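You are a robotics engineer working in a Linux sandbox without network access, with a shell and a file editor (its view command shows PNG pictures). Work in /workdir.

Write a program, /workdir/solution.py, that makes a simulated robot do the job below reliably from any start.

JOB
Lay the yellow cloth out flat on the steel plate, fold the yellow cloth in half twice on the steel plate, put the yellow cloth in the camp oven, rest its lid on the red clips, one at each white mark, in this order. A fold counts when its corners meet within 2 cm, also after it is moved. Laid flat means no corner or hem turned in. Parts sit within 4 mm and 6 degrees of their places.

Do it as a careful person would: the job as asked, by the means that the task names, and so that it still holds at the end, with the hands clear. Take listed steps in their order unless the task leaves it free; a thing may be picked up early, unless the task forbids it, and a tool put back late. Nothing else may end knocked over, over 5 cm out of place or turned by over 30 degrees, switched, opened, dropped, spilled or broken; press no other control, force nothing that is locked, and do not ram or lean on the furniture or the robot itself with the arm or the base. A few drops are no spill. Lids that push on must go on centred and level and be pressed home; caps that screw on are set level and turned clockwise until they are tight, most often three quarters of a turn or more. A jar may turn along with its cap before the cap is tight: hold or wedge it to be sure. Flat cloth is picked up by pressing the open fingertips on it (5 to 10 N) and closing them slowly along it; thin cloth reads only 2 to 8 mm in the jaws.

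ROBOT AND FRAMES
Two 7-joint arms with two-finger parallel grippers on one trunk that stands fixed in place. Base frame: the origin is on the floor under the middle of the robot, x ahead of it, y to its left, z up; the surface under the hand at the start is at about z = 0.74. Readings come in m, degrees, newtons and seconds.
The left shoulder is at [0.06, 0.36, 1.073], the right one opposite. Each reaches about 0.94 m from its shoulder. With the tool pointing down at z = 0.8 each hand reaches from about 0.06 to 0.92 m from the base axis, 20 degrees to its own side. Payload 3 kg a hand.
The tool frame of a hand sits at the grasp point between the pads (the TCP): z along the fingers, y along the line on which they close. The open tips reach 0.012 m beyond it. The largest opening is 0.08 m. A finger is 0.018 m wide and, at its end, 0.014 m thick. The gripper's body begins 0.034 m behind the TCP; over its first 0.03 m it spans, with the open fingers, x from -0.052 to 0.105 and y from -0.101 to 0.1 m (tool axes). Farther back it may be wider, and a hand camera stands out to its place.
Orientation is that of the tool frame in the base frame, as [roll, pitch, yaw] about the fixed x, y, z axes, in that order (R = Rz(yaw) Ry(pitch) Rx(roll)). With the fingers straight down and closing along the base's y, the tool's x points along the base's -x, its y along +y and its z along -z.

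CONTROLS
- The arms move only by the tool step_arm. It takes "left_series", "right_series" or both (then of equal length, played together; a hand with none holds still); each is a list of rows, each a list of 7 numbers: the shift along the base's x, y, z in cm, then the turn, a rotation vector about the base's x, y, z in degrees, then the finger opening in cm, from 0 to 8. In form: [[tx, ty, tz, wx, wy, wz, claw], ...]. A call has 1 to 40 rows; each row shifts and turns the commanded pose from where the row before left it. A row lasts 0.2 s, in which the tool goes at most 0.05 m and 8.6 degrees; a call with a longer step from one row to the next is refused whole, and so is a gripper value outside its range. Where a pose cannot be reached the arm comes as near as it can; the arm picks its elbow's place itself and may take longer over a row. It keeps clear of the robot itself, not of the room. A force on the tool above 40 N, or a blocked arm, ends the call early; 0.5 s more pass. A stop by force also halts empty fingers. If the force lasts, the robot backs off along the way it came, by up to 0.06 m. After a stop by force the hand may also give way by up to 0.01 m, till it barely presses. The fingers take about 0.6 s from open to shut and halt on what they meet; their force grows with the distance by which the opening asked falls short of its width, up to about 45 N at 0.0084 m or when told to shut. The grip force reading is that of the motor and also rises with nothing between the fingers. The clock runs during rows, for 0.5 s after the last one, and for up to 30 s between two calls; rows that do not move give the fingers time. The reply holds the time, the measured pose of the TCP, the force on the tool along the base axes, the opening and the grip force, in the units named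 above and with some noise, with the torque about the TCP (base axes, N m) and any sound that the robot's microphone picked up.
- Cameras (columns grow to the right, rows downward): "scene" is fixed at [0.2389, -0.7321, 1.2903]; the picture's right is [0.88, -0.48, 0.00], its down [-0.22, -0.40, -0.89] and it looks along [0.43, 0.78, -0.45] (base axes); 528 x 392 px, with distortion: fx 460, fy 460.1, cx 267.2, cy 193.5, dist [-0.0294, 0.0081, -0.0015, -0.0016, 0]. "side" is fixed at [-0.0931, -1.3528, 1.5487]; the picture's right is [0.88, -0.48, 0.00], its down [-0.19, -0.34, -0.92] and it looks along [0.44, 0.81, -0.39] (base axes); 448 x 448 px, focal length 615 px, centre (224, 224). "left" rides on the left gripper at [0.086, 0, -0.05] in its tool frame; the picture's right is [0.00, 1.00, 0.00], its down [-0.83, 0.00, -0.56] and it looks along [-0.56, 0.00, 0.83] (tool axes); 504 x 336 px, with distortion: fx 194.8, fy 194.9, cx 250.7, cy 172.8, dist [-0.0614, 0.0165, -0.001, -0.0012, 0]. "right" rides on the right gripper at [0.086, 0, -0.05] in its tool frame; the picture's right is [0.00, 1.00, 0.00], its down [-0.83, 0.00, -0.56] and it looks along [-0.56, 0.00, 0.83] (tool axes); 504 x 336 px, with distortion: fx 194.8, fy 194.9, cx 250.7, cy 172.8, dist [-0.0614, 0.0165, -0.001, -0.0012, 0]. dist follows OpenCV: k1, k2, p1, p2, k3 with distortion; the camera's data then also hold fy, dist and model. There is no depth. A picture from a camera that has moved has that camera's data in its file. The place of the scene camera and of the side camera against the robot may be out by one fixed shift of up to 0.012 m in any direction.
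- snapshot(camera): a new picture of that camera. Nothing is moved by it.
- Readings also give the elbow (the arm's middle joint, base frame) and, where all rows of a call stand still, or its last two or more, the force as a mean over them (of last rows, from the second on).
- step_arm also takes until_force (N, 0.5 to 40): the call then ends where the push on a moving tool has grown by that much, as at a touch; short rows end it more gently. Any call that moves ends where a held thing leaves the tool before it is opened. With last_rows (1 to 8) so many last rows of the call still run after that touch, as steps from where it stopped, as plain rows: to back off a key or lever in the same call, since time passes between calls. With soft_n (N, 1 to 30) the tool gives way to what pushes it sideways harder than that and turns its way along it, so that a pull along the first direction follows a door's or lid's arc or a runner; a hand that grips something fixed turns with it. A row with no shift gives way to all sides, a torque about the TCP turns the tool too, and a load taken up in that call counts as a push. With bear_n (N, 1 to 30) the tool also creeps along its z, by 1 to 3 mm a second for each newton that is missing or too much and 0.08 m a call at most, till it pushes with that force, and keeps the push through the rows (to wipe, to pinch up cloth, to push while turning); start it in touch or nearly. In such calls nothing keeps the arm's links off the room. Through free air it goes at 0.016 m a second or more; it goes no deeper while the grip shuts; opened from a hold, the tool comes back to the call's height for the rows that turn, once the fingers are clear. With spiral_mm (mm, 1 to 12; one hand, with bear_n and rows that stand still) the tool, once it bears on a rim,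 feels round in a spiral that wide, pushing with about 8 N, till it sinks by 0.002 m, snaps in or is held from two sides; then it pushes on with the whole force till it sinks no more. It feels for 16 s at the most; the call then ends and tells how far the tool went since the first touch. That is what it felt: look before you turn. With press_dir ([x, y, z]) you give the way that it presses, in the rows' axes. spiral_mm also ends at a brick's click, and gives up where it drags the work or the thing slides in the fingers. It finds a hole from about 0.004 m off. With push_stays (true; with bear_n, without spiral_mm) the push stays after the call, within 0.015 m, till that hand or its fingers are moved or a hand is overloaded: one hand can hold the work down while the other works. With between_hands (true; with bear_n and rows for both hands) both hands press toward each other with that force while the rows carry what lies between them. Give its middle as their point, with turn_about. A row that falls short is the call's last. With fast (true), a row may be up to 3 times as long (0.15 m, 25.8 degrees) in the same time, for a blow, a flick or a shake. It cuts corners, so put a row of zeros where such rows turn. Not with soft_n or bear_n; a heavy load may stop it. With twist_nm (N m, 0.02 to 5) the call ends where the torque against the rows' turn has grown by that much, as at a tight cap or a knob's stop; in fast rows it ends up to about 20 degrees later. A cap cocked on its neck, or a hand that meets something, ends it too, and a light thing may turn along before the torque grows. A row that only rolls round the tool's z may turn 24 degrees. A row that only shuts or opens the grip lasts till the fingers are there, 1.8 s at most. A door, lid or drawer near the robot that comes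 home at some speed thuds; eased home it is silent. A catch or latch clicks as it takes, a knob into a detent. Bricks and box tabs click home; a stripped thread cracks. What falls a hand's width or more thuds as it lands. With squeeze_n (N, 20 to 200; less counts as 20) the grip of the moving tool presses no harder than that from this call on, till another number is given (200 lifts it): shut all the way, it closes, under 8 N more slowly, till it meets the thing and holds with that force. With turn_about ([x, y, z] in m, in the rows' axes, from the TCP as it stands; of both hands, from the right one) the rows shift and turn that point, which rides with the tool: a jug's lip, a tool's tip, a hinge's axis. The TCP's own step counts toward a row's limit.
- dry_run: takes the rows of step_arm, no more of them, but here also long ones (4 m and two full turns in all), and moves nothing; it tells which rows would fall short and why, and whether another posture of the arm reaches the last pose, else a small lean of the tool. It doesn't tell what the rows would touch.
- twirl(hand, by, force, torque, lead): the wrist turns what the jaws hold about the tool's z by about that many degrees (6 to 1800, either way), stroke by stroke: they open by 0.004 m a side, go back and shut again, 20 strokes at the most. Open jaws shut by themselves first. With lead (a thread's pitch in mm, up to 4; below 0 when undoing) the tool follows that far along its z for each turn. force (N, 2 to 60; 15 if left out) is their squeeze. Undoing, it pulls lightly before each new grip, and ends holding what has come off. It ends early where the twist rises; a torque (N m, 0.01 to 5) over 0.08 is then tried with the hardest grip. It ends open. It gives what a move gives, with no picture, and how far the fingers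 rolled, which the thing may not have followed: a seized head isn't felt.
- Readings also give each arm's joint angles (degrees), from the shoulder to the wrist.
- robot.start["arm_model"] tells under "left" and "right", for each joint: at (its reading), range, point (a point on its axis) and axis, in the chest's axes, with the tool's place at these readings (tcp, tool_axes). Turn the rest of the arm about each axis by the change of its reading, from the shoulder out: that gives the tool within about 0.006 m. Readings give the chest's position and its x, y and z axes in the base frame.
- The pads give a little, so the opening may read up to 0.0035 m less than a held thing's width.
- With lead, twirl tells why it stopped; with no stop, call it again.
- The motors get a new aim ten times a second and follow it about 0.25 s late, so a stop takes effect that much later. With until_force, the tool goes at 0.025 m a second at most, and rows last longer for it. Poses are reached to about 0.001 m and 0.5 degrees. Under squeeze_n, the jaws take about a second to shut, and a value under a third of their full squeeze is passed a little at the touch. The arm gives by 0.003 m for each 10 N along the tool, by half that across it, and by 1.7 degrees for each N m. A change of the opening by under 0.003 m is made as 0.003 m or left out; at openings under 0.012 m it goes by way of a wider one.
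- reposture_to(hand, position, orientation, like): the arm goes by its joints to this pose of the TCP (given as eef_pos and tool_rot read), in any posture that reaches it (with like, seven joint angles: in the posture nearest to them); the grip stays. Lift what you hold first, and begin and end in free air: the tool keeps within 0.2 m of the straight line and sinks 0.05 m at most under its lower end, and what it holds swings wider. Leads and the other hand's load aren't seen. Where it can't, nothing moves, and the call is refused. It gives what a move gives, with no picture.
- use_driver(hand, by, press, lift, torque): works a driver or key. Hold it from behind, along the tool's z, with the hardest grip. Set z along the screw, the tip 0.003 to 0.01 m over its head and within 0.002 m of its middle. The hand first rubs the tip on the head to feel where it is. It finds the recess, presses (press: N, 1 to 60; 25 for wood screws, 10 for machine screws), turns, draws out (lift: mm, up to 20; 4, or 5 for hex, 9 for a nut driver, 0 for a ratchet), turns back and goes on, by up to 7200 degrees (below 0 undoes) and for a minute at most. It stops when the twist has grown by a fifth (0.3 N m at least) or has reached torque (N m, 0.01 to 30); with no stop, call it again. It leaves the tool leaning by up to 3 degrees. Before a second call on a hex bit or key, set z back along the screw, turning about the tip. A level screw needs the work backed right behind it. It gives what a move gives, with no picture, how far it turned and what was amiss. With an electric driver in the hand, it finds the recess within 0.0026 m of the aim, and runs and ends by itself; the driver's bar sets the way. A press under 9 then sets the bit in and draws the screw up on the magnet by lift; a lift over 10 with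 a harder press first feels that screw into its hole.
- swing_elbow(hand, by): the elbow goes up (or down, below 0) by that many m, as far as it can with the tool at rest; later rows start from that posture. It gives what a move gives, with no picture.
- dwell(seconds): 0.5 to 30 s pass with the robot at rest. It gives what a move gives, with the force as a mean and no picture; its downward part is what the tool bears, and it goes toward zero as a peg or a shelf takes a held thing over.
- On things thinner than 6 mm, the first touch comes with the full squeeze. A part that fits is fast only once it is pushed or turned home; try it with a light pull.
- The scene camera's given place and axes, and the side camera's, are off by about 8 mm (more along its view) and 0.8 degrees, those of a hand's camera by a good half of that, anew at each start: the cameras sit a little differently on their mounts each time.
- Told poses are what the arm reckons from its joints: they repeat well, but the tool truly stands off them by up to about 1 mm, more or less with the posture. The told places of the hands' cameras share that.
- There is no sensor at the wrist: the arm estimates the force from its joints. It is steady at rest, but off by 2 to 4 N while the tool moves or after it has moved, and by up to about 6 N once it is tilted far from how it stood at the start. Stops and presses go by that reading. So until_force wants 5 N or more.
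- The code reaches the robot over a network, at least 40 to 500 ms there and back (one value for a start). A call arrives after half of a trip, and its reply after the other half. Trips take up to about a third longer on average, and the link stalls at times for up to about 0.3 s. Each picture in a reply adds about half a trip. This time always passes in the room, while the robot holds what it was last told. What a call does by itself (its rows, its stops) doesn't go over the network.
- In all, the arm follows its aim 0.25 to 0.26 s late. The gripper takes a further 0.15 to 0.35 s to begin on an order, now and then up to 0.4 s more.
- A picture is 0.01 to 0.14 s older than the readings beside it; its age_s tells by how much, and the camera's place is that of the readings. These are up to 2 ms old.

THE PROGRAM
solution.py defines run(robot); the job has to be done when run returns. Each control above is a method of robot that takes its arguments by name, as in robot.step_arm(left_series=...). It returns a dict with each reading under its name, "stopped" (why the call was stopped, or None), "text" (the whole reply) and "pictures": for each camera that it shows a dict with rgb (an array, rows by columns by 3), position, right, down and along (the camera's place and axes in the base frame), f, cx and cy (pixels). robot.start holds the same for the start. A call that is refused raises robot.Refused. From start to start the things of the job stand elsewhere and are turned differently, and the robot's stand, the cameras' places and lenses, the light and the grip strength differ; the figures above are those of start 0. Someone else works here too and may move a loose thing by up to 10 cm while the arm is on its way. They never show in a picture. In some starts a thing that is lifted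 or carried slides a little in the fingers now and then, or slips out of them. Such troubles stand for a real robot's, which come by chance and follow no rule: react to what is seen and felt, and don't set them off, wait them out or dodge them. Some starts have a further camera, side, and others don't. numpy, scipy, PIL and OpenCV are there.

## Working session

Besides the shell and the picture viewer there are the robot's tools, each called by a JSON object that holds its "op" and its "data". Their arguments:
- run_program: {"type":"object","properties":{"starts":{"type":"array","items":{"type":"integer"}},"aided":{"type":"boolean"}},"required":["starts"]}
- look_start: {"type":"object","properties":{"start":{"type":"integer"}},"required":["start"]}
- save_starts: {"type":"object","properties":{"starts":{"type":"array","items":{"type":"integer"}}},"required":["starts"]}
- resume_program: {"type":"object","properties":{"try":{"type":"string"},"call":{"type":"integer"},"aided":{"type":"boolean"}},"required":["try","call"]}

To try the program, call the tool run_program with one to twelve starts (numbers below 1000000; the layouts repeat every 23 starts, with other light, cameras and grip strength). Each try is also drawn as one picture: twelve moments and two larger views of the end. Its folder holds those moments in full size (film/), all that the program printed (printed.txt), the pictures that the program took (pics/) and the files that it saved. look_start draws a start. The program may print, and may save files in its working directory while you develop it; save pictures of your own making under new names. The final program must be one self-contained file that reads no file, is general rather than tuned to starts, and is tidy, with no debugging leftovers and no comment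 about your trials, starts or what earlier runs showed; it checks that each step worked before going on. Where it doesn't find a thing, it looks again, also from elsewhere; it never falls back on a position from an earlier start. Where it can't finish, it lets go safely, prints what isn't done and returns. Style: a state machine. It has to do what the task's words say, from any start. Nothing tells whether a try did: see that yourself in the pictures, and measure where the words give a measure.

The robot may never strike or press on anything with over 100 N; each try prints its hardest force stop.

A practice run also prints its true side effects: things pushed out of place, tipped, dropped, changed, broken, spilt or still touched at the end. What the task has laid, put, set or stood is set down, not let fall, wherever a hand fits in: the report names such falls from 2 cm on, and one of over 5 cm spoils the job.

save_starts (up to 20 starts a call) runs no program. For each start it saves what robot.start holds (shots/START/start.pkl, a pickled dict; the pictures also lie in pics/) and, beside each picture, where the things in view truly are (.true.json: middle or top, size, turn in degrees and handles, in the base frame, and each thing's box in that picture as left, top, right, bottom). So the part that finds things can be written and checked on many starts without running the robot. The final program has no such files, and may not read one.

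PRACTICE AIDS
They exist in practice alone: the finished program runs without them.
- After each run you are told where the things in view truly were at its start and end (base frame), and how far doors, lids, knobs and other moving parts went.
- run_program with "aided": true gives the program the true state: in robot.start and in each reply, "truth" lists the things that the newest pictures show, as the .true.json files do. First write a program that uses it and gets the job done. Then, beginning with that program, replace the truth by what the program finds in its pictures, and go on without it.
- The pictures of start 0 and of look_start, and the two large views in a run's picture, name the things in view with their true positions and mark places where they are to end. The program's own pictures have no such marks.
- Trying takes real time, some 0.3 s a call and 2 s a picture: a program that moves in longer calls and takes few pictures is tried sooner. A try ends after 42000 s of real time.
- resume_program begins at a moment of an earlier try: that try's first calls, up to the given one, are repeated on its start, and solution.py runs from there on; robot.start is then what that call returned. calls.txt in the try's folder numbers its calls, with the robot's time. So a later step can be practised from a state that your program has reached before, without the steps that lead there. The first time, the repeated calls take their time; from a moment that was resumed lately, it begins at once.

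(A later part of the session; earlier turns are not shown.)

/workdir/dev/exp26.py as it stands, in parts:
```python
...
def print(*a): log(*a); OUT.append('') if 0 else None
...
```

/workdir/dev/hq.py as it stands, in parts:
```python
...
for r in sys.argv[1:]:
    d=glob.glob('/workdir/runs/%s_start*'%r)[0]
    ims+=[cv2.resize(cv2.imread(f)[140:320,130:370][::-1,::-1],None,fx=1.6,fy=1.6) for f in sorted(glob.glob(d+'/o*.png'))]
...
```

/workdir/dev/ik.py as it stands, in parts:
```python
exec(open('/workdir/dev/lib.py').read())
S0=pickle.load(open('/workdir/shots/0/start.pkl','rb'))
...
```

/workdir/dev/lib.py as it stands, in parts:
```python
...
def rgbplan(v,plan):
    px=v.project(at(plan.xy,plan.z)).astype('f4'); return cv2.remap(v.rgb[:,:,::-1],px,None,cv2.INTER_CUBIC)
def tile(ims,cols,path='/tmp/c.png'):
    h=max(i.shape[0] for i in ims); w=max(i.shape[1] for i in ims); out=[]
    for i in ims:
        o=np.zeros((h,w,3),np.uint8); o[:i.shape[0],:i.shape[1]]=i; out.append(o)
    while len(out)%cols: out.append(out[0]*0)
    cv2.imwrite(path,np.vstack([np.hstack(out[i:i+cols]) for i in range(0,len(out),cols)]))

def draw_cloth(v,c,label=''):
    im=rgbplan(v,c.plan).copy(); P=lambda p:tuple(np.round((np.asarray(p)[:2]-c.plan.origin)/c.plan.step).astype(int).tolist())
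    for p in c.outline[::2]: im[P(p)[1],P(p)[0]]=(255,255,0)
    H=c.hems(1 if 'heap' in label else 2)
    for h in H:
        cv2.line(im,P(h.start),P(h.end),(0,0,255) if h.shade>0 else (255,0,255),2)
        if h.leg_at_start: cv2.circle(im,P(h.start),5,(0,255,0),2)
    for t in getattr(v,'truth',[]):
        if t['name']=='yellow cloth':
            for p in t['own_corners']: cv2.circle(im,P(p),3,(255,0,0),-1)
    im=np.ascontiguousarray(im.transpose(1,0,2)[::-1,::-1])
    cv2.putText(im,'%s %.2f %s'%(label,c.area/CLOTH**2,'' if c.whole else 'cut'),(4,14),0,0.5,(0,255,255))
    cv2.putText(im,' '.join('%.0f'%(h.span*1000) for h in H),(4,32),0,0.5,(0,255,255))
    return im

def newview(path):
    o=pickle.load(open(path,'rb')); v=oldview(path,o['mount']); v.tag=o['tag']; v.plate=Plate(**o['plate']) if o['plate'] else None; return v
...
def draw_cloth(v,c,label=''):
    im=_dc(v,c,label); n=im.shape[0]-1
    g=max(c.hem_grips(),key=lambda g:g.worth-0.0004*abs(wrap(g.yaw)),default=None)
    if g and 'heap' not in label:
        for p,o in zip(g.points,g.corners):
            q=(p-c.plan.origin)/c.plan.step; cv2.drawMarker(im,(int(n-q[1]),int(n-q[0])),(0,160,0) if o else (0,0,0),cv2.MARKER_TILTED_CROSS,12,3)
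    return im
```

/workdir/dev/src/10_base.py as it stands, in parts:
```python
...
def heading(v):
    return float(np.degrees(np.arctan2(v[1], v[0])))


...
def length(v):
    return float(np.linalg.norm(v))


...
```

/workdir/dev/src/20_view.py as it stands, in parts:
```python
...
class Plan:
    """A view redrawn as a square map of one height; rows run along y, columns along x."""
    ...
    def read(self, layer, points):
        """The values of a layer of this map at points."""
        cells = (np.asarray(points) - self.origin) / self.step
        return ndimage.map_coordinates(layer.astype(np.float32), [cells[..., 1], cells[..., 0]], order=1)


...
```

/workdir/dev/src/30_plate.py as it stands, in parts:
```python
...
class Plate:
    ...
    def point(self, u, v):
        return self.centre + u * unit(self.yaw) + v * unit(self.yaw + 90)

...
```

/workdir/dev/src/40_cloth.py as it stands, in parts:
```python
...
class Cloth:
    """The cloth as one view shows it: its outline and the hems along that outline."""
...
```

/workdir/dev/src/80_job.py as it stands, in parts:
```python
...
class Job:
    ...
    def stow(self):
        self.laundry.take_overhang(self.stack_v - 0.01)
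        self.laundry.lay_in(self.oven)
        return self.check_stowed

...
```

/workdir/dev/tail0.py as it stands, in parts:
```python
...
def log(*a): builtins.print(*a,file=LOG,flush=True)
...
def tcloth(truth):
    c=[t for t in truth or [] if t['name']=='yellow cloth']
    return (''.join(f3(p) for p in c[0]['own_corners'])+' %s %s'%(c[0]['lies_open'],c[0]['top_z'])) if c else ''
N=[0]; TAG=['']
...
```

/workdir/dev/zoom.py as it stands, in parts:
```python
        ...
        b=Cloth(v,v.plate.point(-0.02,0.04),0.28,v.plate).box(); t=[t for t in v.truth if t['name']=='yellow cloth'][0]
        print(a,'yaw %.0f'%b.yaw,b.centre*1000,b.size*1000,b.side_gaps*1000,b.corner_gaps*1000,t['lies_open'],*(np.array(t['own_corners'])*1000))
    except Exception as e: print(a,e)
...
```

```bash
cd /workdir; grep OUT runs/068_start*/log.txt | sed 's/runs.068_start//; s/.log.txt:OUT//'; grep -h "^[a-z_]*: " runs/068_start*/log.txt | cut -c1-140 | sort | uniq -c
```

```text
10 0.32 0.67 drawn98 0.79 s21/6 0.79 out161 1.01 sm 1.05 E(6 6 2 2) F1[5 7] F2[21]4.2/3.6 F2[21]4.2/3.6 OV[27]4.2 0/0.4 0/1.5 0/0.2 0/0.4 0/2.0 dz0 dz0 lid(1 0 69)0/0
3 0.33 0.57 drawn95 0.78 out160 1.06 sm 1.05 E(3 11 2 4) F1[6 12] F2[16]2.6/3.5 F2[16]2.6/3.5 !offer F2[15]2.6/3.5 unfold 0.44 s108/42 0.44 drawn86 0.67 drawn119 0.68 drawn122 0.67 drawn118 0.67 drawn116 0.67 drawn120 0.68 drawn120 0.87 s21/12 0.82 out197 1.06 sm 0.99 drawn202 0.97 out197 1.07 sm 1.06 E(3 12 2 2) 1.06 E(3 10 3 2) F1[4 10] F2[22]3.5/2.0 OV[26]4.3 !check_clips !check_clips !check_clips !check_clips !check_clips !check_clips !check_clips !check_clips !check_clips -8/0.2 !check_clips !check_clips !check_clips !check_clips !check_clips !check_clips !check_clips !check_clips !check_clips !check_clips !check_clips !check_clips !check_clips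 !check_clips !check_clips !check_clips !check_clips !check_clips
4 0.32 0.67 drawn135 0.78 s30/12 0.78 out195 0.92 sm 0.91 drawn154 0.83 out159 0.96 sm 0.94 drawn176 0.88 out194 0.96 sm 0.96 drawn194 0.84 out165 0.99 sm 0.95 drawn176 0.88 !spread 0.82 0.42 0.47 0.52 0.37 0.48 0.45 0.46 0.45 0.47 !hang 0.47 0.46 0.46 0.49 !hang 0.49
5 0.32 0.65 drawn85 0.71 out167 0.84 0.41 0.49 0.60 out162 0.91 sm 0.93 s15/30 0.92 s0/12 0.91 drawn195 0.91 s21/18 0.90 out195 1.06 sm 1.03 drawn195 0.97 out198 1.00 sm 1.06 !check_corners 1.06 E(2 3 12 6) F1[5 11] F2[8]3.0/4.2 F2[8]3.0/4.2 !offer F2[9]3.0/4.2 unfold 0.46 0.57 !spread 0.26 0.55 0.47 !hang 0.48 !hang 0.47 0.35 0.53 s96/0 0.48 !spread 0.25 0.46 0.39 0.55 s45/-36 0.55 drawn92 0.76 out196 1.05 sm 1.05 E(6 5 12 29) 1.06 E(7 4 10 27) !iron 1.05 sm 1.06 E(6 4 12 21) drawn188 0.92 s15/6 0.92 out195 1.05 sm 1.05 !check_corners 1.05 E(7 7 4 9) !iron 1.05 E(7 6 4 9) !iron 1.04 drawn201 0.94 out196 1.01 sm 1.06 E(7 4 14 8) 1.06 sm 1.06 E(6 6 13 9) F1[7 15] F2[12]4.6/3.8 OV[33]4.6 !check_clips -8/1.5 0/1.0 !take_clip !take_clip !take_clip !take_clip !take_clip !take_clip !take_clip !take_clip !take_clip
6 0.32 0.77 s30/-12 0.78 out184 1.04 sm 1.06 E(9 4 3 5) F1[3 6] F2[14]4.6/4.0 F2[14]4.6/4.0 !offer F2[16]4.6/4.0 unfold 0.50 s64/42 0.50 drawn97 0.79 s21/-12 0.77 out195 1.06 sm 1.06 E(4 5 9 2) F1[2 7] F2[11]2.9/3.4 !offer F2[10]2.9/3.4 unfold 0.44 s75/42 0.44 drawn140 0.83 s21/12 0.81 out174 1.06 sm 1.05 E(9 16 3 5) !fold_once 1.05 E(9 16 3 5) 1.05 E(9 13 3 5) F1[5 54] unfold 0.49 0.56 s45/-42 0.55 drawn89 0.82 s15/6 0.81 out187 1.05 sm 1.05 E(6 4 7 7) !fold_once 1.05 E(6 4 7 7) F1[5 6] F2[71]4.4/2.1 unfold 0.48 0.40 0.37 !hang !inspect !inspect !inspect !inspect !inspect !inspect !inspect !inspect !inspect !inspect !inspect !inspect !inspect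 !inspect !inspect !inspect !inspect !inspect !inspect !inspect !inspect !inspect !inspect !inspect !inspect !inspect !inspect !inspect !inspect !inspect !inspect !inspect !inspect !inspect !inspect !inspect !inspect !inspect !inspect !inspect !inspect !inspect !inspect !inspect !inspect !inspect !inspect !inspect !inspect
7 0.32 0.63 drawn112 0.82 s30/0 0.82 out178 1.04 sm 1.05 !check_corners 1.05 E(3 19 2 3) !iron 1.05 E(3 19 3 3) F1[4 17] F2[21]4.2/4.2 F2[21]4.2/4.2 OV[20]4.6 !check_clips !check_clips !check_clips !check_clips !check_clips !check_clips !check_clips !check_clips !check_clips !check_clips !check_clips !check_clips !check_clips !check_clips !check_clips !check_clips !check_clips !check_clips !check_clips !check_clips !check_clips !check_clips !check_clips !check_clips !check_clips !check_clips !check_clips !check_clips !check_clips
8 0.32 0.65 drawn109 0.81 s15/6 0.80 out183 0.92 sm 0.93 0.42 0.47 !hang 0.45 0.34 0.36 0.40 0.36 s87/6 0.36 drawn92 0.65 out137 0.68 0.61 s21/24 0.61 drawn105 0.90 s21/6 0.89 out194 0.97 sm 1.02 !check_corners 1.02 E(3 8 2 1) F1[5 6] F2[97]2.9/2.3 unfold 0.52 s42/42 0.51 out159 0.87 sm 0.93 0.44 0.44 s21/-48 0.44 drawn88 0.60 s15/30 0.59 s0/12 0.59 out172 1.03 sm 1.04 E(2 7 8 3) F1[12 13] !fold_again F1[12 13] !fold_again F1[12 13] !fold_again F1[12 13] !fold_again F1[12 13] !fold_again F1[12 13] !fold_again F1[12 13] !fold_again F1[12 13] !fold_again F1[12 13] !fold_again F1[12 13]
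9 0.32 0.65 s15/-48 0.65 drawn121 0.81 out173 1.07 sm 1.07 E(5 7 6 3) !fold_once 1.07 E(6 7 6 3) F1[9 17] F2[65]2.9/2.3 unfold 0.46 s54/30 0.47 drawn144 0.47 unfold 0.61 drawn131 0.82 out195 1.05 sm 1.06 !check_corners 1.06 !check_corners 1.06 E(8 4 3 5) F1[11 11] !fold_again F1[11 11] !fold_again F1[11 11] !fold_again F1[11 11] !fold_again F1[11 11] !fold_again F1[11 11] !fold_again F1[11 11] !fold_again F1[11 11] !fold_again F1[11 11] !fold_again F1[11 11]
     57 check_clips: it is not to be found
      1 check_corners: a move was stopped: stopped in row 8 (right hand): the force on the tool passed its limit at 41 N (the readings are from afte
      2 check_corners: a move was stopped: stopped in row 8 (right hand): the force on the tool passed its limit at 45 N (the readings are from afte
      2 check_corners: a move was stopped: stopped in row 8 (right hand): the force on the tool passed its limit at 46 N (the readings are from afte
      1 check_corners: a move was stopped: stopped in row 8 (right hand): the force on the tool passed its limit at 47 N (the readings are from afte
      1 fold_again: a move was stopped: stopped in row 13 (left hand): the arm was blocked (arm near the other arm); the commanded pose is now the m
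      8 fold_again: a move was stopped: stopped in row 14 (left hand): the arm was blocked (arm near the other arm); the commanded pose is now the m
      9 fold_again: a pose is out of reach
      1 fold_once: a move was stopped: stopped in row 1 (left hand): the force on the tool passed its limit at 41 N (the readings are from after the
      1 fold_once: a move was stopped: stopped in row 1 (left hand): the force on the tool passed its limit at 42 N (the readings are from after the
      1 fold_once: a move was stopped: stopped in row 1 (right hand): the force on the tool passed its limit at 42 N (the readings are from after th
      1 hang: a hand lost its hold
      5 hang: the cloth is not in the fingers
      1 inspect: a move was stopped: stopped in row 1 (left hand): the force on the tool passed its limit at 40 N (the readings are from after the s
      1 inspect: a move was stopped: stopped in row 1 (left hand): the force on the tool passed its limit at 42 N (the readings are from after the s
      1 inspect: a move was stopped: stopped in row 1 (left hand): the force on the tool passed its limit at 45 N (the readings are from after the s
      1 inspect: a move was stopped: stopped in row 2 (left hand): the force on the tool passed its limit at 41 N (the readings are from after the s
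      1 inspect: a move was stopped: stopped in row 2 (left hand): the force on the tool passed its limit at 44 N (the readings are from after the s
      2 inspect: a move was stopped: stopped in row 2 (left hand): the force on the tool passed its limit at 45 N (the readings are from after the s
      1 inspect: a move was stopped: stopped in row 2 (left hand): the force on the tool passed its limit at 46 N (the readings are from after the s
      2 inspect: a move was stopped: stopped in row 2 (left hand): the force on the tool passed its limit at 47 N (the readings are from after the s
      2 inspect: a move was stopped: stopped in row 2 (left hand): the force on the tool passed its limit at 50 N (the readings are from after the s
      1 inspect: a move was stopped: stopped in row 2 (left hand): the force on the tool passed its limit at 51 N (the readings are from after the s
      1 inspect: a move was stopped: stopped in row 2 (left hand): the force on the tool passed its limit at 60 N (the readings are from after the s
      1 inspect: a move was stopped: stopped in row 2 (left hand): the force on the tool passed its limit at 62 N (the readings are from after the s
      1 inspect: a move was stopped: stopped in row 2 (right hand): the force on the tool passed its limit at 42 N (the readings are from after the 
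      2 inspect: a move was stopped: stopped in row 2 (right hand): the force on the tool passed its limit at 46 N (the readings are from after the 
      1 inspect: a move was stopped: stopped in row 2 (right hand): the force on the tool passed its limit at 58 N (the readings are from after the 
      2 inspect: a move was stopped: stopped in row 3 (left hand): the force on the tool passed its limit at 40 N (the readings are from after the s
      1 inspect: a move was stopped: stopped in row 3 (left hand): the force on the tool passed its limit at 42 N (the readings are from after the s
      2 inspect: a move was stopped: stopped in row 3 (left hand): the force on the tool passed its limit at 45 N (the readings are from after the s
      1 inspect: a move was stopped: stopped in row 3 (left hand): the force on the tool passed its limit at 46 N (the readings are from after the s
      2 inspect: a move was stopped: stopped in row 3 (left hand): the force on the tool passed its limit at 51 N (the readings are from after the s
      1 inspect: a move was stopped: stopped in row 3 (left hand): the force on the tool passed its limit at 52 N (the readings are from after the s
      3 inspect: a move was stopped: stopped in row 3 (left hand): the force on the tool passed its limit at 57 N (the readings are from after the s
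      3 inspect: a move was stopped: stopped in row 3 (left hand): the force on the tool passed its limit at 59 N (the readings are from after the s
      2 inspect: a move was stopped: stopped in row 3 (left hand): the force on the tool passed its limit at 60 N (the readings are from after the s
      3 inspect: a move was stopped: stopped in row 3 (right hand): the force on the tool passed its limit at 40 N (the readings are from after the 
      2 inspect: a move was stopped: stopped in row 3 (right hand): the force on the tool passed its limit at 41 N (the readings are from after the 
      2 inspect: a move was stopped: stopped in row 3 (right hand): the force on the tool passed its limit at 42 N (the readings are from after the 
      1 inspect: a move was stopped: stopped in row 3 (right hand): the force on the tool passed its limit at 44 N (the readings are from after the 
      1 inspect: a move was stopped: stopped in row 3 (right hand): the force on the tool passed its limit at 47 N (the readings are from after the 
      1 inspect: a move was stopped: stopped in row 3 (right hand): the force on the tool passed its limit at 49 N (the readings are from after the 
      1 inspect: a move was stopped: stopped in row 3 (right hand): the force on the tool passed its limit at 56 N (the readings are from after the 
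      1 inspect: a move was stopped: stopped in row 4 (left hand): the force on the tool passed its limit at 40 N (the readings are from after the s
      1 inspect: a pose is out of reach
      1 iron: a move was stopped: stopped in row 1 (right hand): the force on the tool passed its limit at 41 N (the readings are from after the sto
      1 iron: a move was stopped: stopped in row 1 (right hand): the force on the tool passed its limit at 42 N (the readings are from after the sto
      2 iron: a pose is out of reach
      4 offer: a move was stopped: stopped in row 2 (left hand): the force on the tool passed its limit at 40 N (the readings are from after the sto
      2 spread: a hand lost its hold
      1 spread: the cloth is not in the fingers
      1 take_clip: a move was stopped: stopped in row 1 (right hand): the force on the tool passed its limit at 59 N (the readings are from after th
      1 take_clip: a move was stopped: stopped in row 1 (right hand): the force on the tool passed its limit at 62 N (the readings are from after th
      1 take_clip: a move was stopped: stopped in row 2 (right hand): the force on the tool passed its limit at 51 N (the readings are from after th
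      1 take_clip: a move was stopped: stopped in row 3 (right hand): the force on the tool passed its limit at 40 N (the readings are from after th
      1 take_clip: a move was stopped: stopped in row 3 (right hand): the force on the tool passed its limit at 41 N (the readings are from after th
      1 take_clip: a move was stopped: stopped in row 3 (right hand): the force on the tool passed its limit at 43 N (the readings are from after th
      1 take_clip: a move was stopped: stopped in row 3 (right hand): the force on the tool passed its limit at 46 N (the readings are from after th
      1 take_clip: a move was stopped: stopped in row 3 (right hand): the force on the tool passed its limit at 47 N (the readings are from after th
      1 take_clip: a move was stopped: stopped in row 3 (right hand): the force on the tool passed its limit at 54 N (the readings are from after th
```

```bash
cd /workdir; cat > dev/ctx.sh <<'E'
#!/bin/bash
# ctx.sh run_start pattern nbefore [nth]
grep -v '^    \|^  File\|^Traceback\|^<run_path\|^$\|^Box\|^rim \| *dtype' /workdir/runs/$1/log.txt | sed 's/ (the readings.*//; s/; the commanded.*//; s/: the force on the tool passed its limit//; s/, approached as far as the arm can//' > /tmp/l.txt
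n=$(grep -n "$2" /tmp/l.txt | sed -n "${4:-1}p" | cut -d: -f1); sed -n "$((n-$3)),$((n+${5:-0}))p" /tmp/l.txt | cut -c1-175
E
chmod +x dev/ctx.sh; dev/ctx.sh 068_start7 "^check_corners" 6; echo; dev/ctx.sh 068_start3 "^offer" 8; echo;  dev/ctx.sh 068_start6 "^fold_once" 5; echo; dev/ctx.sh 068_start6 "^hang" 12 1 6; echo; dev/ctx.sh 068_start5 "^take_clip" 8
```

```text
  218.9 l(620 124 1018) q-17/-42/17 y-179 w79.8 F(0 0 -0)  
  220.1 l(620 124 1018) q-17/-42/17 y-179 w79.8 F(0 0 -0)  
look 16 inspect left 220.1 (619 -22 741)(890 -23 742)(895 249 741)(630 238 750) 0.96 0.75
  221.8 l(620 255 1018) q-22/-35/9 y-179 w79.8 F(-1 1 1)  
look 17 check_corners left 221.8 (619 -22 741)(890 -23 742)(895 249 741)(630 238 750) 0.96 0.75
  223.9 l(626 16 1018) q-13/-35/23 y-179 w79.8 F(0 -0 -1)  stopped in row 8 (right hand) at 45 N
check_corners: a move was stopped: stopped in row 8 (right hand) at 45 N

  439.6 r(564 -154 987) q10/-43/14 y180 w79.5 F(0 -1 0)  
  441.3 l(619 125 1013) q-24/-41/16 y-179 w69.6 F(0 -2 0)  
  447.3 l(779 122 876) q-2/2/59 y-0 w69.6 F(1 -1 0)  
  449.0 l(778 122 782) q-2/3/52 y0 w69.6 F(0 -1 -0)  
  450.4 l(778 122 756) q-2/3/51 y0 w69.6 F(0 -0 2)  
  452.1 l(778 122 753) q-2/3/51 y0 w69.6 F(-0 -0 1) {'bear_n': 3} 
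  455.9 l(666 122 751) q-2/2/33 y0 w69.6 F(2 -1 3) {'bear_n': 3} 
  457.1 l(669 121 751) q-2/2/34 y0 w69.6 F(1 -1 1)  stopped in row 2 (left hand) at 40 N
offer: a move was stopped: stopped in row 2 (left hand) at 40 N

look 43 check_corners left 953.3 (880 -28 742)(610 -23 741)(611 240 752)(878 248 741) 0.97 0.752
  956.0 l(625 9 1015) q-12/-35/20 y-178 w80.0 F(4 35 2)  
look 44 check_corners left 956.0 (880 -28 742)(610 -23 741)(611 240 752)(878 248 741) 0.97 0.752
ears (1 8 1 1) gaps (4 4 1 0) true z (0 11 0 1) d (9 16 3 5)
  957.5 l(630 14 1012) q-11/-32/20 y-176 w34.7 F(0 2 -1) r(581 -163 989) q-22/26/44 y-89 w35.1 F(-2 -1 0)  stopped in row 1 (left hand) at 41 N
fold_once: a move was stopped: stopped in row 1 (left hand) at 41 N

  1544.6 l(620 125 1015) q-13/-42/17 y-179 w80.0 F(1 0 -0)  
  1545.7 l(619 125 1015) q-13/-42/17 y-179 w80.0 F(1 0 0)  
look 71 inspect left 1545.7 (628 213 744)(819 152 741)(734 69 764)(861 137 763) 0.32 0.783
  1547.0 r(565 -154 990) q23/32/22 y89 w30.0 F(0 -1 -2)  
  1548.5 l(619 126 1015) q-13/-42/17 y-179 w39.9 F(1 0 0)  
  1553.4 l(691 211 879) q7/-5/44 y-24 w39.9 F(-0 1 1)  
  1554.9 l(692 212 785) q6/-6/36 y-24 w39.9 F(0 2 0)  
  1556.1 l(691 212 758) q5/-7/33 y-24 w39.9 F(1 2 -0)  
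  1557.6 l(692 212 755) q5/-7/33 y-24 w39.9 F(-1 2 7) {'bear_n': 7} 
  1559.9 l(701 229 756) q5/-7/33 y-24 w4.6 F(-0 -2 6) {'bear_n': 7} 
  1561.0 l(701 229 756) q5/-7/33 y-24 w4.6 F(0 -2 7) {'bear_n': 7} 
  1564.8 l(546 190 1075) q11/2/61 y18 w0.0 F(2 2 -1)  stopped in row 16 (left hand): the held thing left the tool
hang: a hand lost its hold
  1566.8 l(546 190 1093) q11/2/63 y18 w50.0 F(0 1 -1) r(565 -154 1008) q23/30/25 y89 w50.2 F(-1 2 -1)  
  1568.5 l(546 190 879) q11/-4/33 y18 w50.0 F(-0 1 -0) r(564 -155 989) q23/32/22 y89 w50.2 F(-2 0 0)  
  1570.0 l(588 175 981) q11/-2/49 y18 w80.0 F(0 0 -1)  
  1575.5 l(620 126 1014) q-17/-41/17 y-179 w80.0 F(-0 2 -1)  
  1576.6 l(620 126 1015) q-17/-41/17 y-179 w80.0 F(0 2 -1)  
look 72 inspect left 1576.6 (603 310 7)(519 285 10)(351 115 13)(390 190 1) 0.38 0.034

  2619.0 r(546 -168 929) q-31/-60/6 y180 w80.0 F(0 2 2)  
  2620.7 r(546 -168 929) q-31/-60/6 y180 w31.7 F(-0 1 2)  
  2626.0 r(562 -257 912) q56/-14/-7 y208 w31.7 F(-1 2 2)  
  2627.7 r(561 -258 810) q16/-16/-22 y208 w31.7 F(-1 1 3)  
look 127 take_clip right 2627.7 (791 -367 773)(783 -374 769)(783 -375 767)(782 -351 789) 0.27 0.789
clip [-2.  -1.7] -3.3 [18.1 14.4]
  2638.2 r(604 -243 808) q5/51/35 y-90 w31.7 F(1 4 7)  
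  2639.6 r(606 -245 803) q7/55/30 y-88 w31.7 F(1 1 3)  stopped in row 3 (right hand) at 54 N
take_clip: a move was stopped: stopped in row 3 (right hand) at 54 N
```

```bash
cd /workdir; for a in "068_start4 ^spread 4 1" "068_start5 ^spread 4 1" "068_start5 ^spread 4 2" "068_start4 ^hang 3 1" "068_start4 ^hang 3 2" "068_start5 ^hang 3 1" "068_start5 ^hang 3 2" "068_start8 ^hang 3 1"; do dev/ctx.sh $a | cut -c1-150; done; python3 dev/strip.py 068 0.42 inspect 4
```

```text
  654.8 l(629 202 757) q16/-0/24 y-96 w40.0 F(-2 2 -1) r(609 24 757) q-9/29/29 y-96 w40.3 F(-1 -0 -1)  
  656.3 l(629 202 755) q16/-0/25 y-96 w40.3 F(-3 2 6) r(610 25 755) q-9/29/29 y-96 w40.0 F(-1 -2 6) {'bear_n': 7} 
  658.5 l(650 199 755) q15/-1/26 y-96 w0.0 F(-4 3 9) r(630 24 755) q-9/28/31 y-96 w2.9 F(-4 0 7) {'bear_n': 7} 
  659.6 l(650 199 755) q15/-1/26 y-96 w0.0 F(-2 3 5) r(630 24 755) q-9/28/31 y-96 w2.6 F(-4 0 7) {'bear_n': 7} 
spread: the cloth is not in the fingers
  1075.1 l(656 217 756) q17/1/34 y-114 w39.8 F(-2 -1 8) r(613 119 756) q12/2/17 y66 w40.0 F(1 1 5) {'bear_n': 7} 
  1077.5 l(675 208 756) q16/1/36 y-114 w3.0 F(-2 -0 7) r(632 114 756) q12/2/18 y66 w7.4 F(-2 2 9) {'bear_n': 7} 
  1078.8 l(675 208 756) q16/1/36 y-114 w3.0 F(-2 -0 8) r(632 114 756) q12/2/18 y66 w7.4 F(-1 2 7) {'bear_n': 7} 
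  1080.4 l(672 210 825) q18/2/41 y-113 w2.9 F(1 -2 0) r(631 107 824) q14/2/23 y67 w0.0 F(-0 1 0)  stopped in row 4 (right hand): the held thing left t
spread: a hand lost its hold
  1364.4 l(734 162 756) q23/-12/63 y-155 w3.2 F(-1 0 8) r(649 125 757) q-13/11/19 y25 w2.4 F(-3 3 7) {'bear_n': 7} 
  1365.6 l(734 162 756) q23/-12/63 y-155 w3.2 F(-1 0 8) r(649 125 757) q-13/11/19 y25 w2.4 F(-3 3 7) {'bear_n': 7} 
  1369.2 l(623 174 957) q25/13/43 y-90 w2.9 F(-1 -5 -1) r(625 75 958) q16/12/42 y90 w2.4 F(-1 3 1)  
  1372.4 l(624 199 960) q23/11/44 y-90 w0.0 F(-1 -2 -1) r(625 50 959) q14/9/45 y90 w2.4 F(-0 1 1) {'until_force': 5} stopped in row 13 (left hand): th
spread: a hand lost its hold
  1025.9 l(604 197 754) q8/-12/23 y-137 w40.0 F(-1 -1 9) {'bear_n': 7} 
  1028.1 l(617 184 755) q8/-12/25 y-136 w0.0 F(-1 3 7) {'bear_n': 7} 
  1029.2 l(618 184 754) q8/-12/25 y-136 w0.0 F(-1 4 9) {'bear_n': 7} 
hang: the cloth is not in the fingers
  1167.3 l(678 116 754) q8/-10/36 y9 w39.6 F(-3 2 6) {'bear_n': 7} 
  1169.5 l(675 135 755) q8/-10/34 y8 w0.0 F(0 -2 8) {'bear_n': 7} 
  1170.6 l(675 135 755) q8/-10/34 y8 w0.0 F(0 -1 7) {'bear_n': 7} 
hang: the cloth is not in the fingers
  1200.3 l(608 155 756) q11/-16/26 y-48 w39.5 F(-0 -2 6) {'bear_n': 7} 
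  1202.7 l(622 168 756) q11/-16/27 y-48 w0.0 F(-1 -5 8) {'bear_n': 7} 
  1203.9 l(622 168 756) q11/-16/27 y-48 w0.0 F(-1 -5 6) {'bear_n': 7} 
hang: the cloth is not in the fingers
  1227.2 l(617 174 756) q12/-17/26 y-63 w39.5 F(-1 -3 7) {'bear_n': 7} 
  1229.6 l(634 181 756) q12/-16/28 y-63 w0.0 F(-2 -3 7) {'bear_n': 7} 
  1230.8 l(635 181 756) q12/-16/28 y-63 w0.0 F(-1 -3 6) {'bear_n': 7} 
hang: the cloth is not in the fingers
  344.6 l(705 110 756) q-2/3/39 y11 w40.1 F(2 -2 6) {'bear_n': 7} 
  347.0 l(701 128 756) q-2/3/38 y11 w0.0 F(2 -3 5) {'bear_n': 7} 
  348.2 l(701 128 756) q-2/3/38 y11 w0.0 F(2 -4 7) {'bear_n': 7} 
hang: the cloth is not in the fingers
```

View /tmp/c.png

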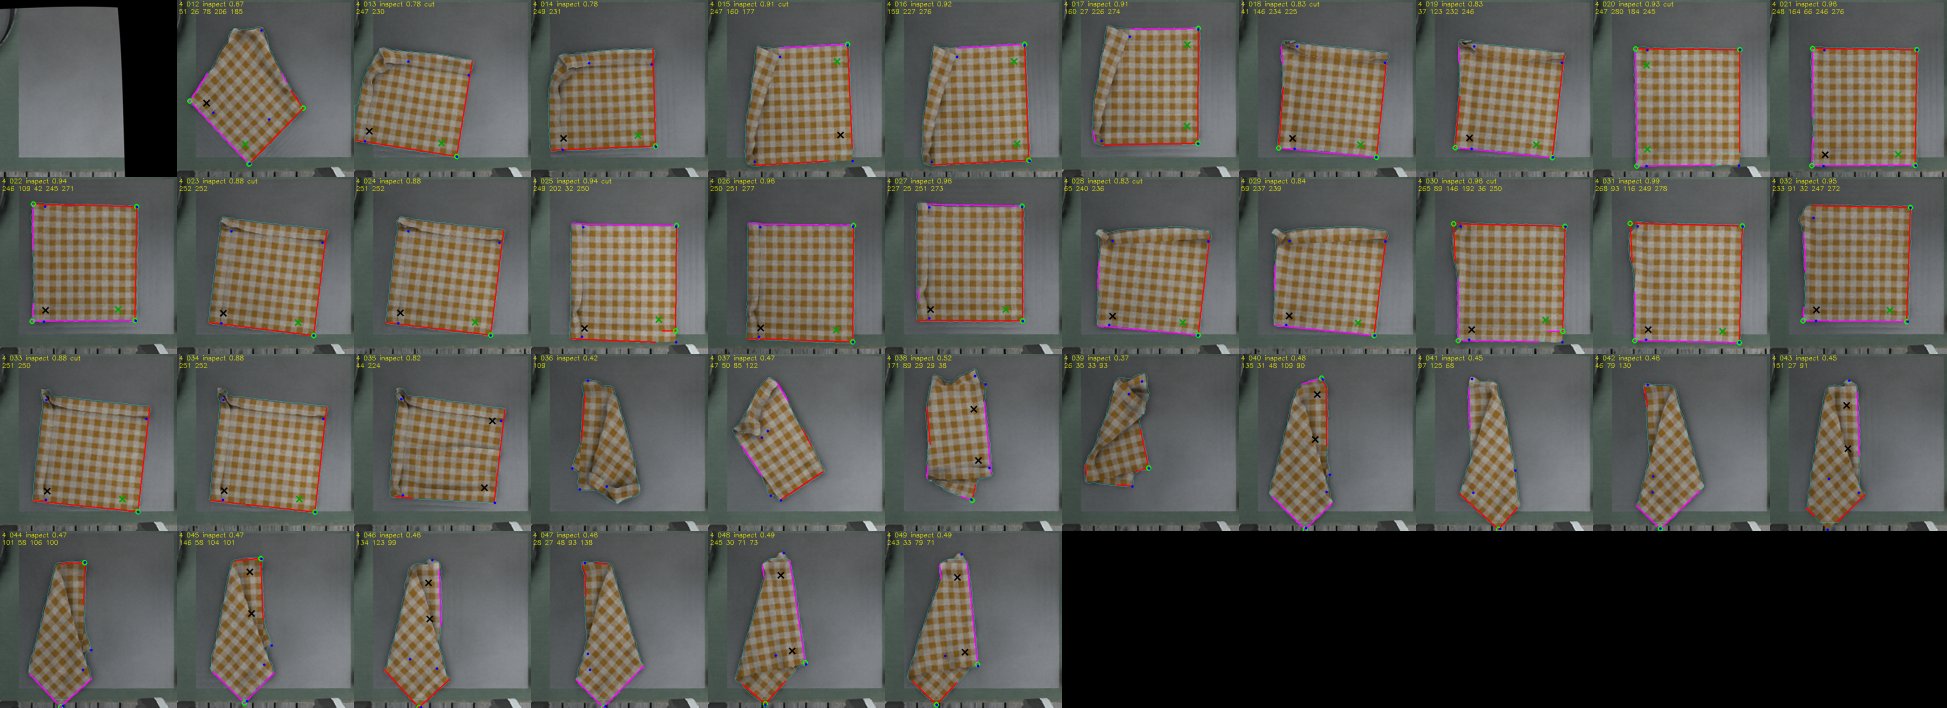

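```bash
cd /workdir; cat > dev/seq.py <<'E'
exec(open('/workdir/dev/lib.py').read())
# seq.py cols size run_start:first-last ...
ims=[]; cols=int(sys.argv[1]); size=int(sys.argv[2])
for a in sys.argv[3:]:
    r,rg=a.split(':'); lo,hi=map(int,rg.split('-')); last=None
    V=[(n,newview(f)) for n in range(lo,hi+1) for f in ['/workdir/runs/%s/v%03d.pkl'%(r.replace('_','_start'),n)] if glob.glob(f)]
    V=[(n,v) for n,v in V if v.tag=='inspect']
    for i,(n,v) in enumerate(V):
        try: c=Cloth(v,v.plate.point(-0.03,0.04),0.215,v.plate)
        except Trouble: continue
        if last is not None and abs(c.area-last.area)<0.001 and length(c.centre-last.centre)<0.004: continue
        last=c; ims.append(cv2.resize(draw_cloth(v,c,'%s %d'%(r[4:],n)),(size,size),interpolation=cv2.INTER_AREA))
tile(ims,cols)
E
python3 dev/seq.py 9 220 068_3:22-36 068_5:12-24 068_8:12-19 068_8:26-48 065_0:12-22
```

```text
(no output)
```

View /tmp/c.png

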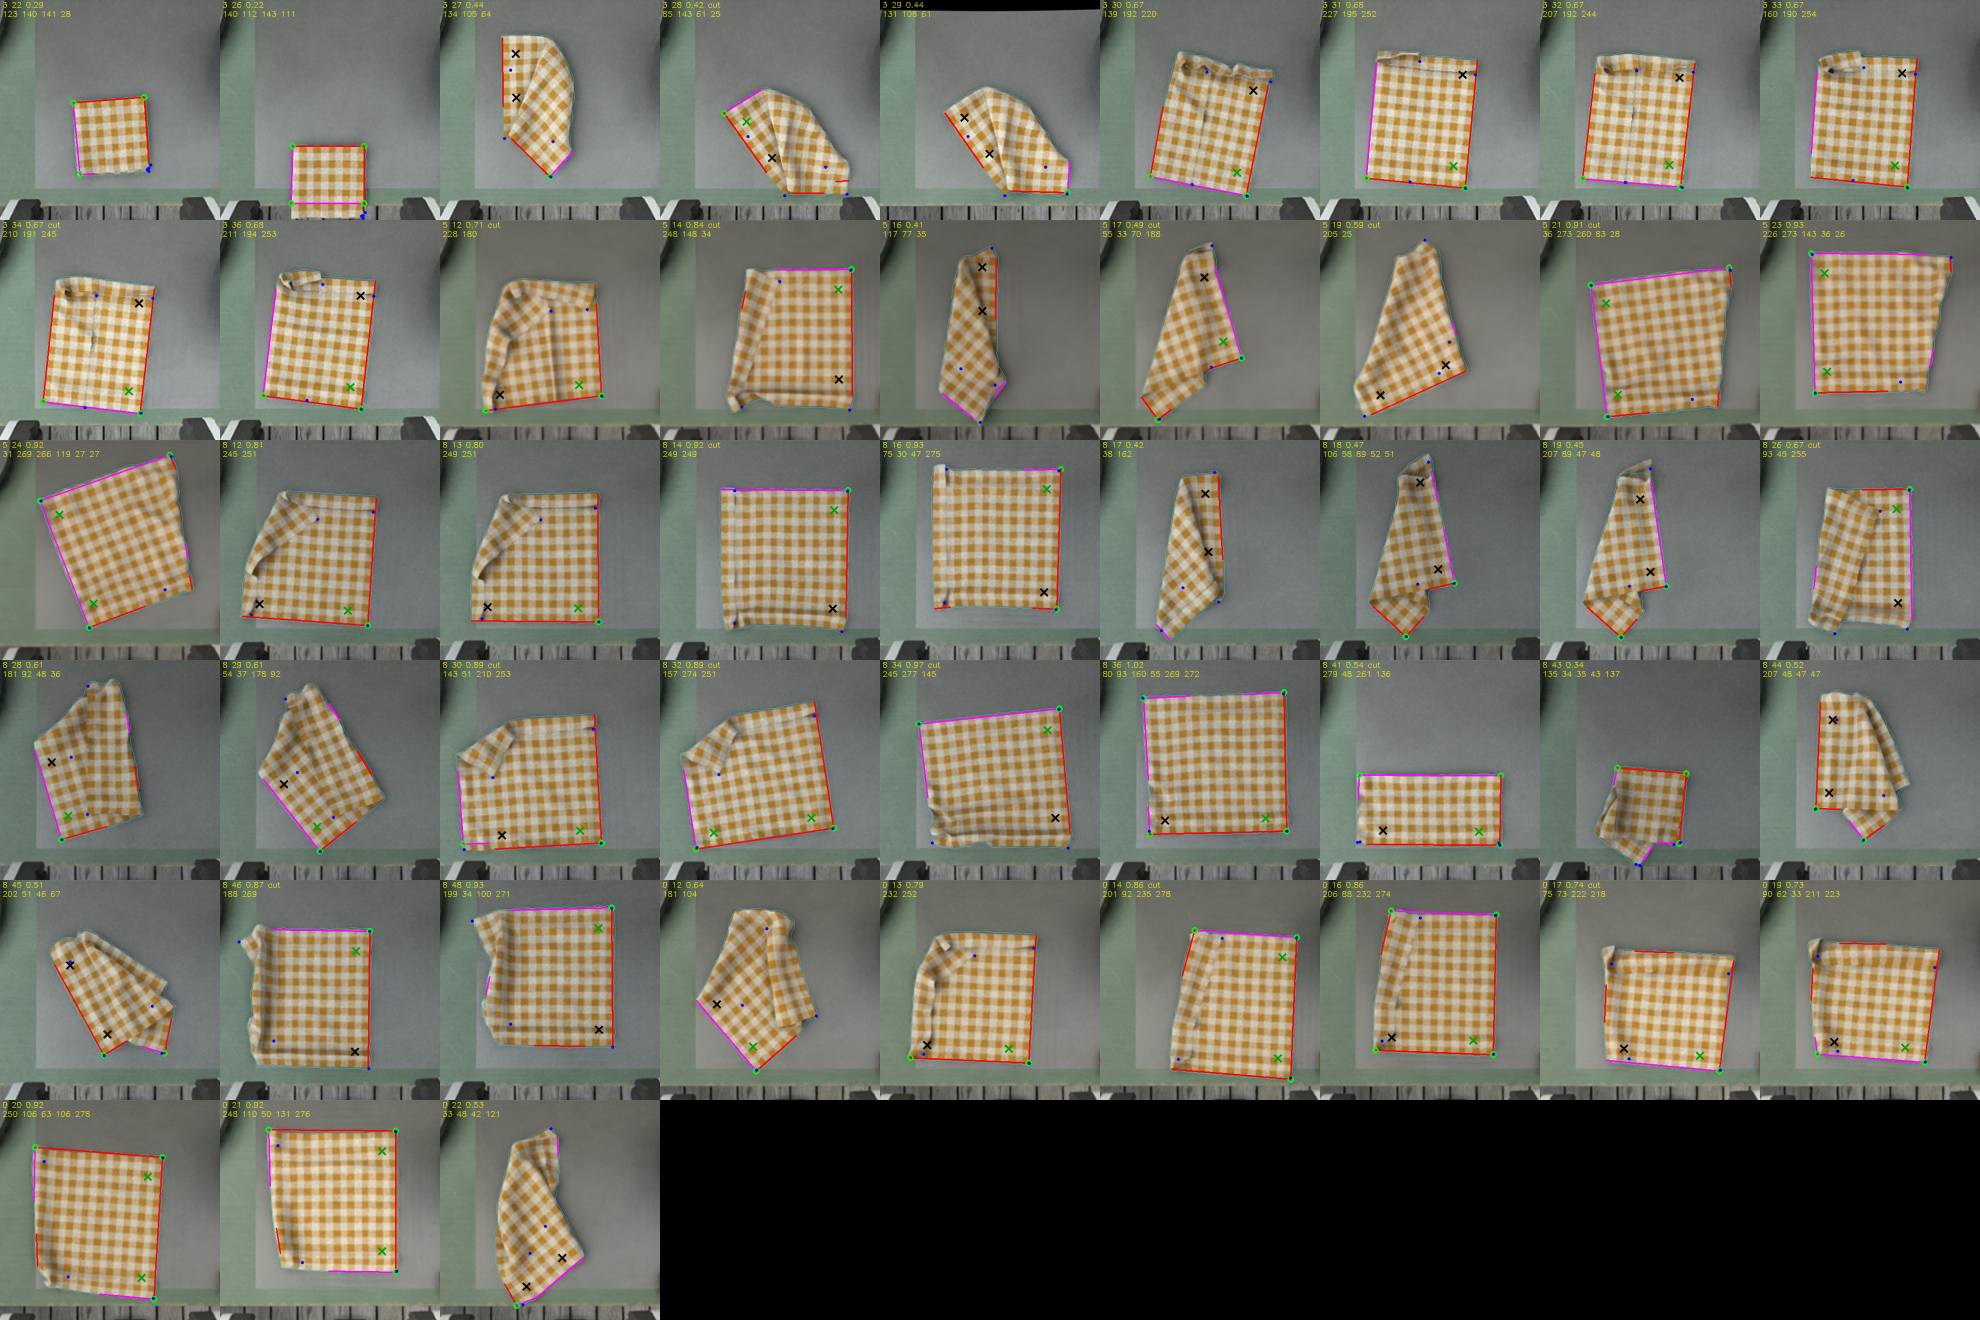

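```bash
cd /workdir; cat > dev/folds.py <<'E'
exec(open('/workdir/dev/lib.py').read())
np.set_printoptions(precision=0,suppress=True,linewidth=200)
ims=[]
def T(v):
    t=[t for t in v.truth if t['name']=='yellow cloth']; return t and (np.array(t[0]['own_corners']),t[0]['lies_open'])
def pic(v,c,r,z,lab,TT):
    pl=Plan(v,c,r,z,r/110); im=rgbplan(v,pl).copy()
    for q in TT: cv2.circle(im,tuple(np.round((q[:2]-pl.origin)/pl.step).astype(int).tolist()),2,(255,0,0),-1)
    im=np.ascontiguousarray(im.transpose(1,0,2)[::-1,::-1]); cv2.putText(im,lab,(3,12),0,0.45,(0,255,255)); ims.append(im)
for d in sorted(glob.glob('/workdir/runs/%s_start*'%sys.argv[1]),key=lambda s:int(s.split('start')[1])):
    V=[(f[-7:-4],newview(f)) for f in sorted(glob.glob(d+'/v*.pkl'))]; V=[(n,v) for n,v in V if v.tag in('inspect','check_stowed','check_corners') and T(v)]
    flat=strip=order=None; s=d.split('start')[1]; prev=''
    for n,v in V:
        P,o=T(v)
        if v.tag=='check_corners': flat=P; strip=None; continue
        if flat is None: continue
        # order: NL(top,left) FL(bottom,left) FR NR
        c=flat.mean(0); order=[int(np.argmax((flat-c)[:,:2]@a)) for a in ((-1,1),(1,1),(1,-1),(-1,-1))]; Q=P[order]*1000
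        if o>0.85: continue
        if strip is None:
            strip=Q; sv=(n,v,P); print(s,n,'strip top-bottom L',Q[0]-Q[1],'R',Q[3]-Q[2],'yaw %.0f'%(heading(Q[0]-Q[3])-90)); prev='s'; continue
        if prev=='s' and o>0.42 and np.abs(Q-strip).max()<30: continue
        if prev=='s':
            pic(sv[1],sv[1].plate.point(-0.1,0.04),0.155,0.742,s+'/'+sv[0],sv[2]); pic(v,v.plate.point(-0.1,0.04),0.11,0.745,s+'/'+n,P)
            print('     ',n,'stack rel. to mean: Lout',Q[0]-Q.mean(0),'Lin',Q[1]-Q.mean(0),'Rin',Q[2]-Q.mean(0),'Rout',Q[3]-Q.mean(0)); prev='k'
        elif v.tag=='check_stowed':
            pic(v,P.mean(0)[:2]+[0.03,0.08],0.14,0.77,s+'/'+n+' oven',P); print('     ',n,'oven               : Lout',Q[0]-Q.mean(0),'Lin',Q[1]-Q.mean(0),'Rin',Q[2]-Q.mean(0),'Rout',Q[3]-Q.mean(0))
tile(ims,9)
E
python3 dev/folds.py 068 | sed 's/\. / /g; s/\.\]/]/g; s/  */ /g'
```

```text
3 020 strip top-bottom L [-2 -3 11] R [-4 -5 1] yaw -0
 022 stack rel to mean: Lout [ 1 0 10] Lin [-5 0 -2] Rin [-2 3 -3] Rout [ 7 -4 -4]
3 054 strip top-bottom L [-2 -4 9] R [-3 -2 1] yaw -1
 056 stack rel to mean: Lout [-5 4 9] Lin [-8 1 -1] Rin [ 3 -2 -3] Rout [11 -4 -4]
 058 oven : Lout [ 6 -8 -2] Lin [ 4 -8 -2] Rin [-2 4 2] Rout [-8 12 2]
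5 040 strip top-bottom L [-3 2 4] R [-5 2 10] yaw -1
 042 stack rel to mean: Lout [-0 -2 4] Lin [-2 -1 2] Rin [-1 4 -2] Rout [ 4 -1 -4]
5 077 strip top-bottom L [188 -42 1] R [195 -20 5] yaw -12
5 100 strip top-bottom L [-2 2 6] R [-6 11 9] yaw -2
 102 stack rel to mean: Lout [ 0 -2 6] Lin [ 0 -3 1] Rin [-4 4 -1] Rout [ 4 0 -5]
 104 oven : Lout [-2 -8 -8] Lin [-2 -7 -6] Rin [ 6 -0 -2] Rout [-2 16 14]
6 018 strip top-bottom L [-2 0 2] R [-5 3 1] yaw 1
 019 stack rel to mean: Lout [ 4 -6 3] Lin [-4 -1 0] Rin [-4 4 -1] Rout [ 4 2 -2]
6 033 strip top-bottom L [-1 0 2] R [-5 4 2] yaw 1
 034 stack rel to mean: Lout [ 1 -2 4] Lin [-4 1 2] Rin [-2 3 -2] Rout [ 5 -2 -4]
6 051 strip top-bottom L [ -4 -54 6] R [-4 2 1] yaw 1
 052 stack rel to mean: Lout [103 -8 2] Lin [-67 -80 -2] Rin [-75 15 -2] Rout [40 72 1]
6 067 strip top-bottom L [-5 2 1] R [-4 5 0] yaw 1
 068 stack rel to mean: Lout [ 22 -32 -0] Lin [-19 24 1] Rin [-19 26 -0] Rout [ 17 -18 -0]
7 024 strip top-bottom L [ 9 -11 10] R [-4 -1 1] yaw -3
 026 stack rel to mean: Lout [8 8 9] Lin [-7 -2 -2] Rin [-5 2 -3] Rout [ 4 -6 -4]
 032 oven : Lout [ 6 5 -4] Lin [ 0 -11 0] Rin [ 2 -2 1] Rout [-8 7 2]
8 041 strip top-bottom L [ 1 -5 3] R [-5 -2 1] yaw -1
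 043 stack rel to mean: Lout [ 19 -32 -0] Lin [-22 35 3] Rin [-20 42 -1] Rout [ 23 -45 -1]
8 060 strip top-bottom L [-12 5 1] R [-1 9 8] yaw -6
9 023 strip top-bottom L [-3 7 4] R [-14 7 7] yaw 6
 024 stack rel to mean: Lout [ 16 -26 3] Lin [-16 21 -0] Rin [-19 29 -1] Rout [ 18 -25 -1]
9 039 strip top-bottom L [7 9 1] R [-5 10 2] yaw -7
10 019 strip top-bottom L [-3 -1 6] R [-4 -3 1] yaw 1
 020 stack rel to mean: Lout [ 2 -2 6] Lin [-8 4 -1] Rin [-4 6 -3] Rout [ 9 -9 -3]
 025 oven : Lout [-1 -5 -3] Lin [ 7 -7 -1] Rin [6 1 0] Rout [-12 12 3]
```

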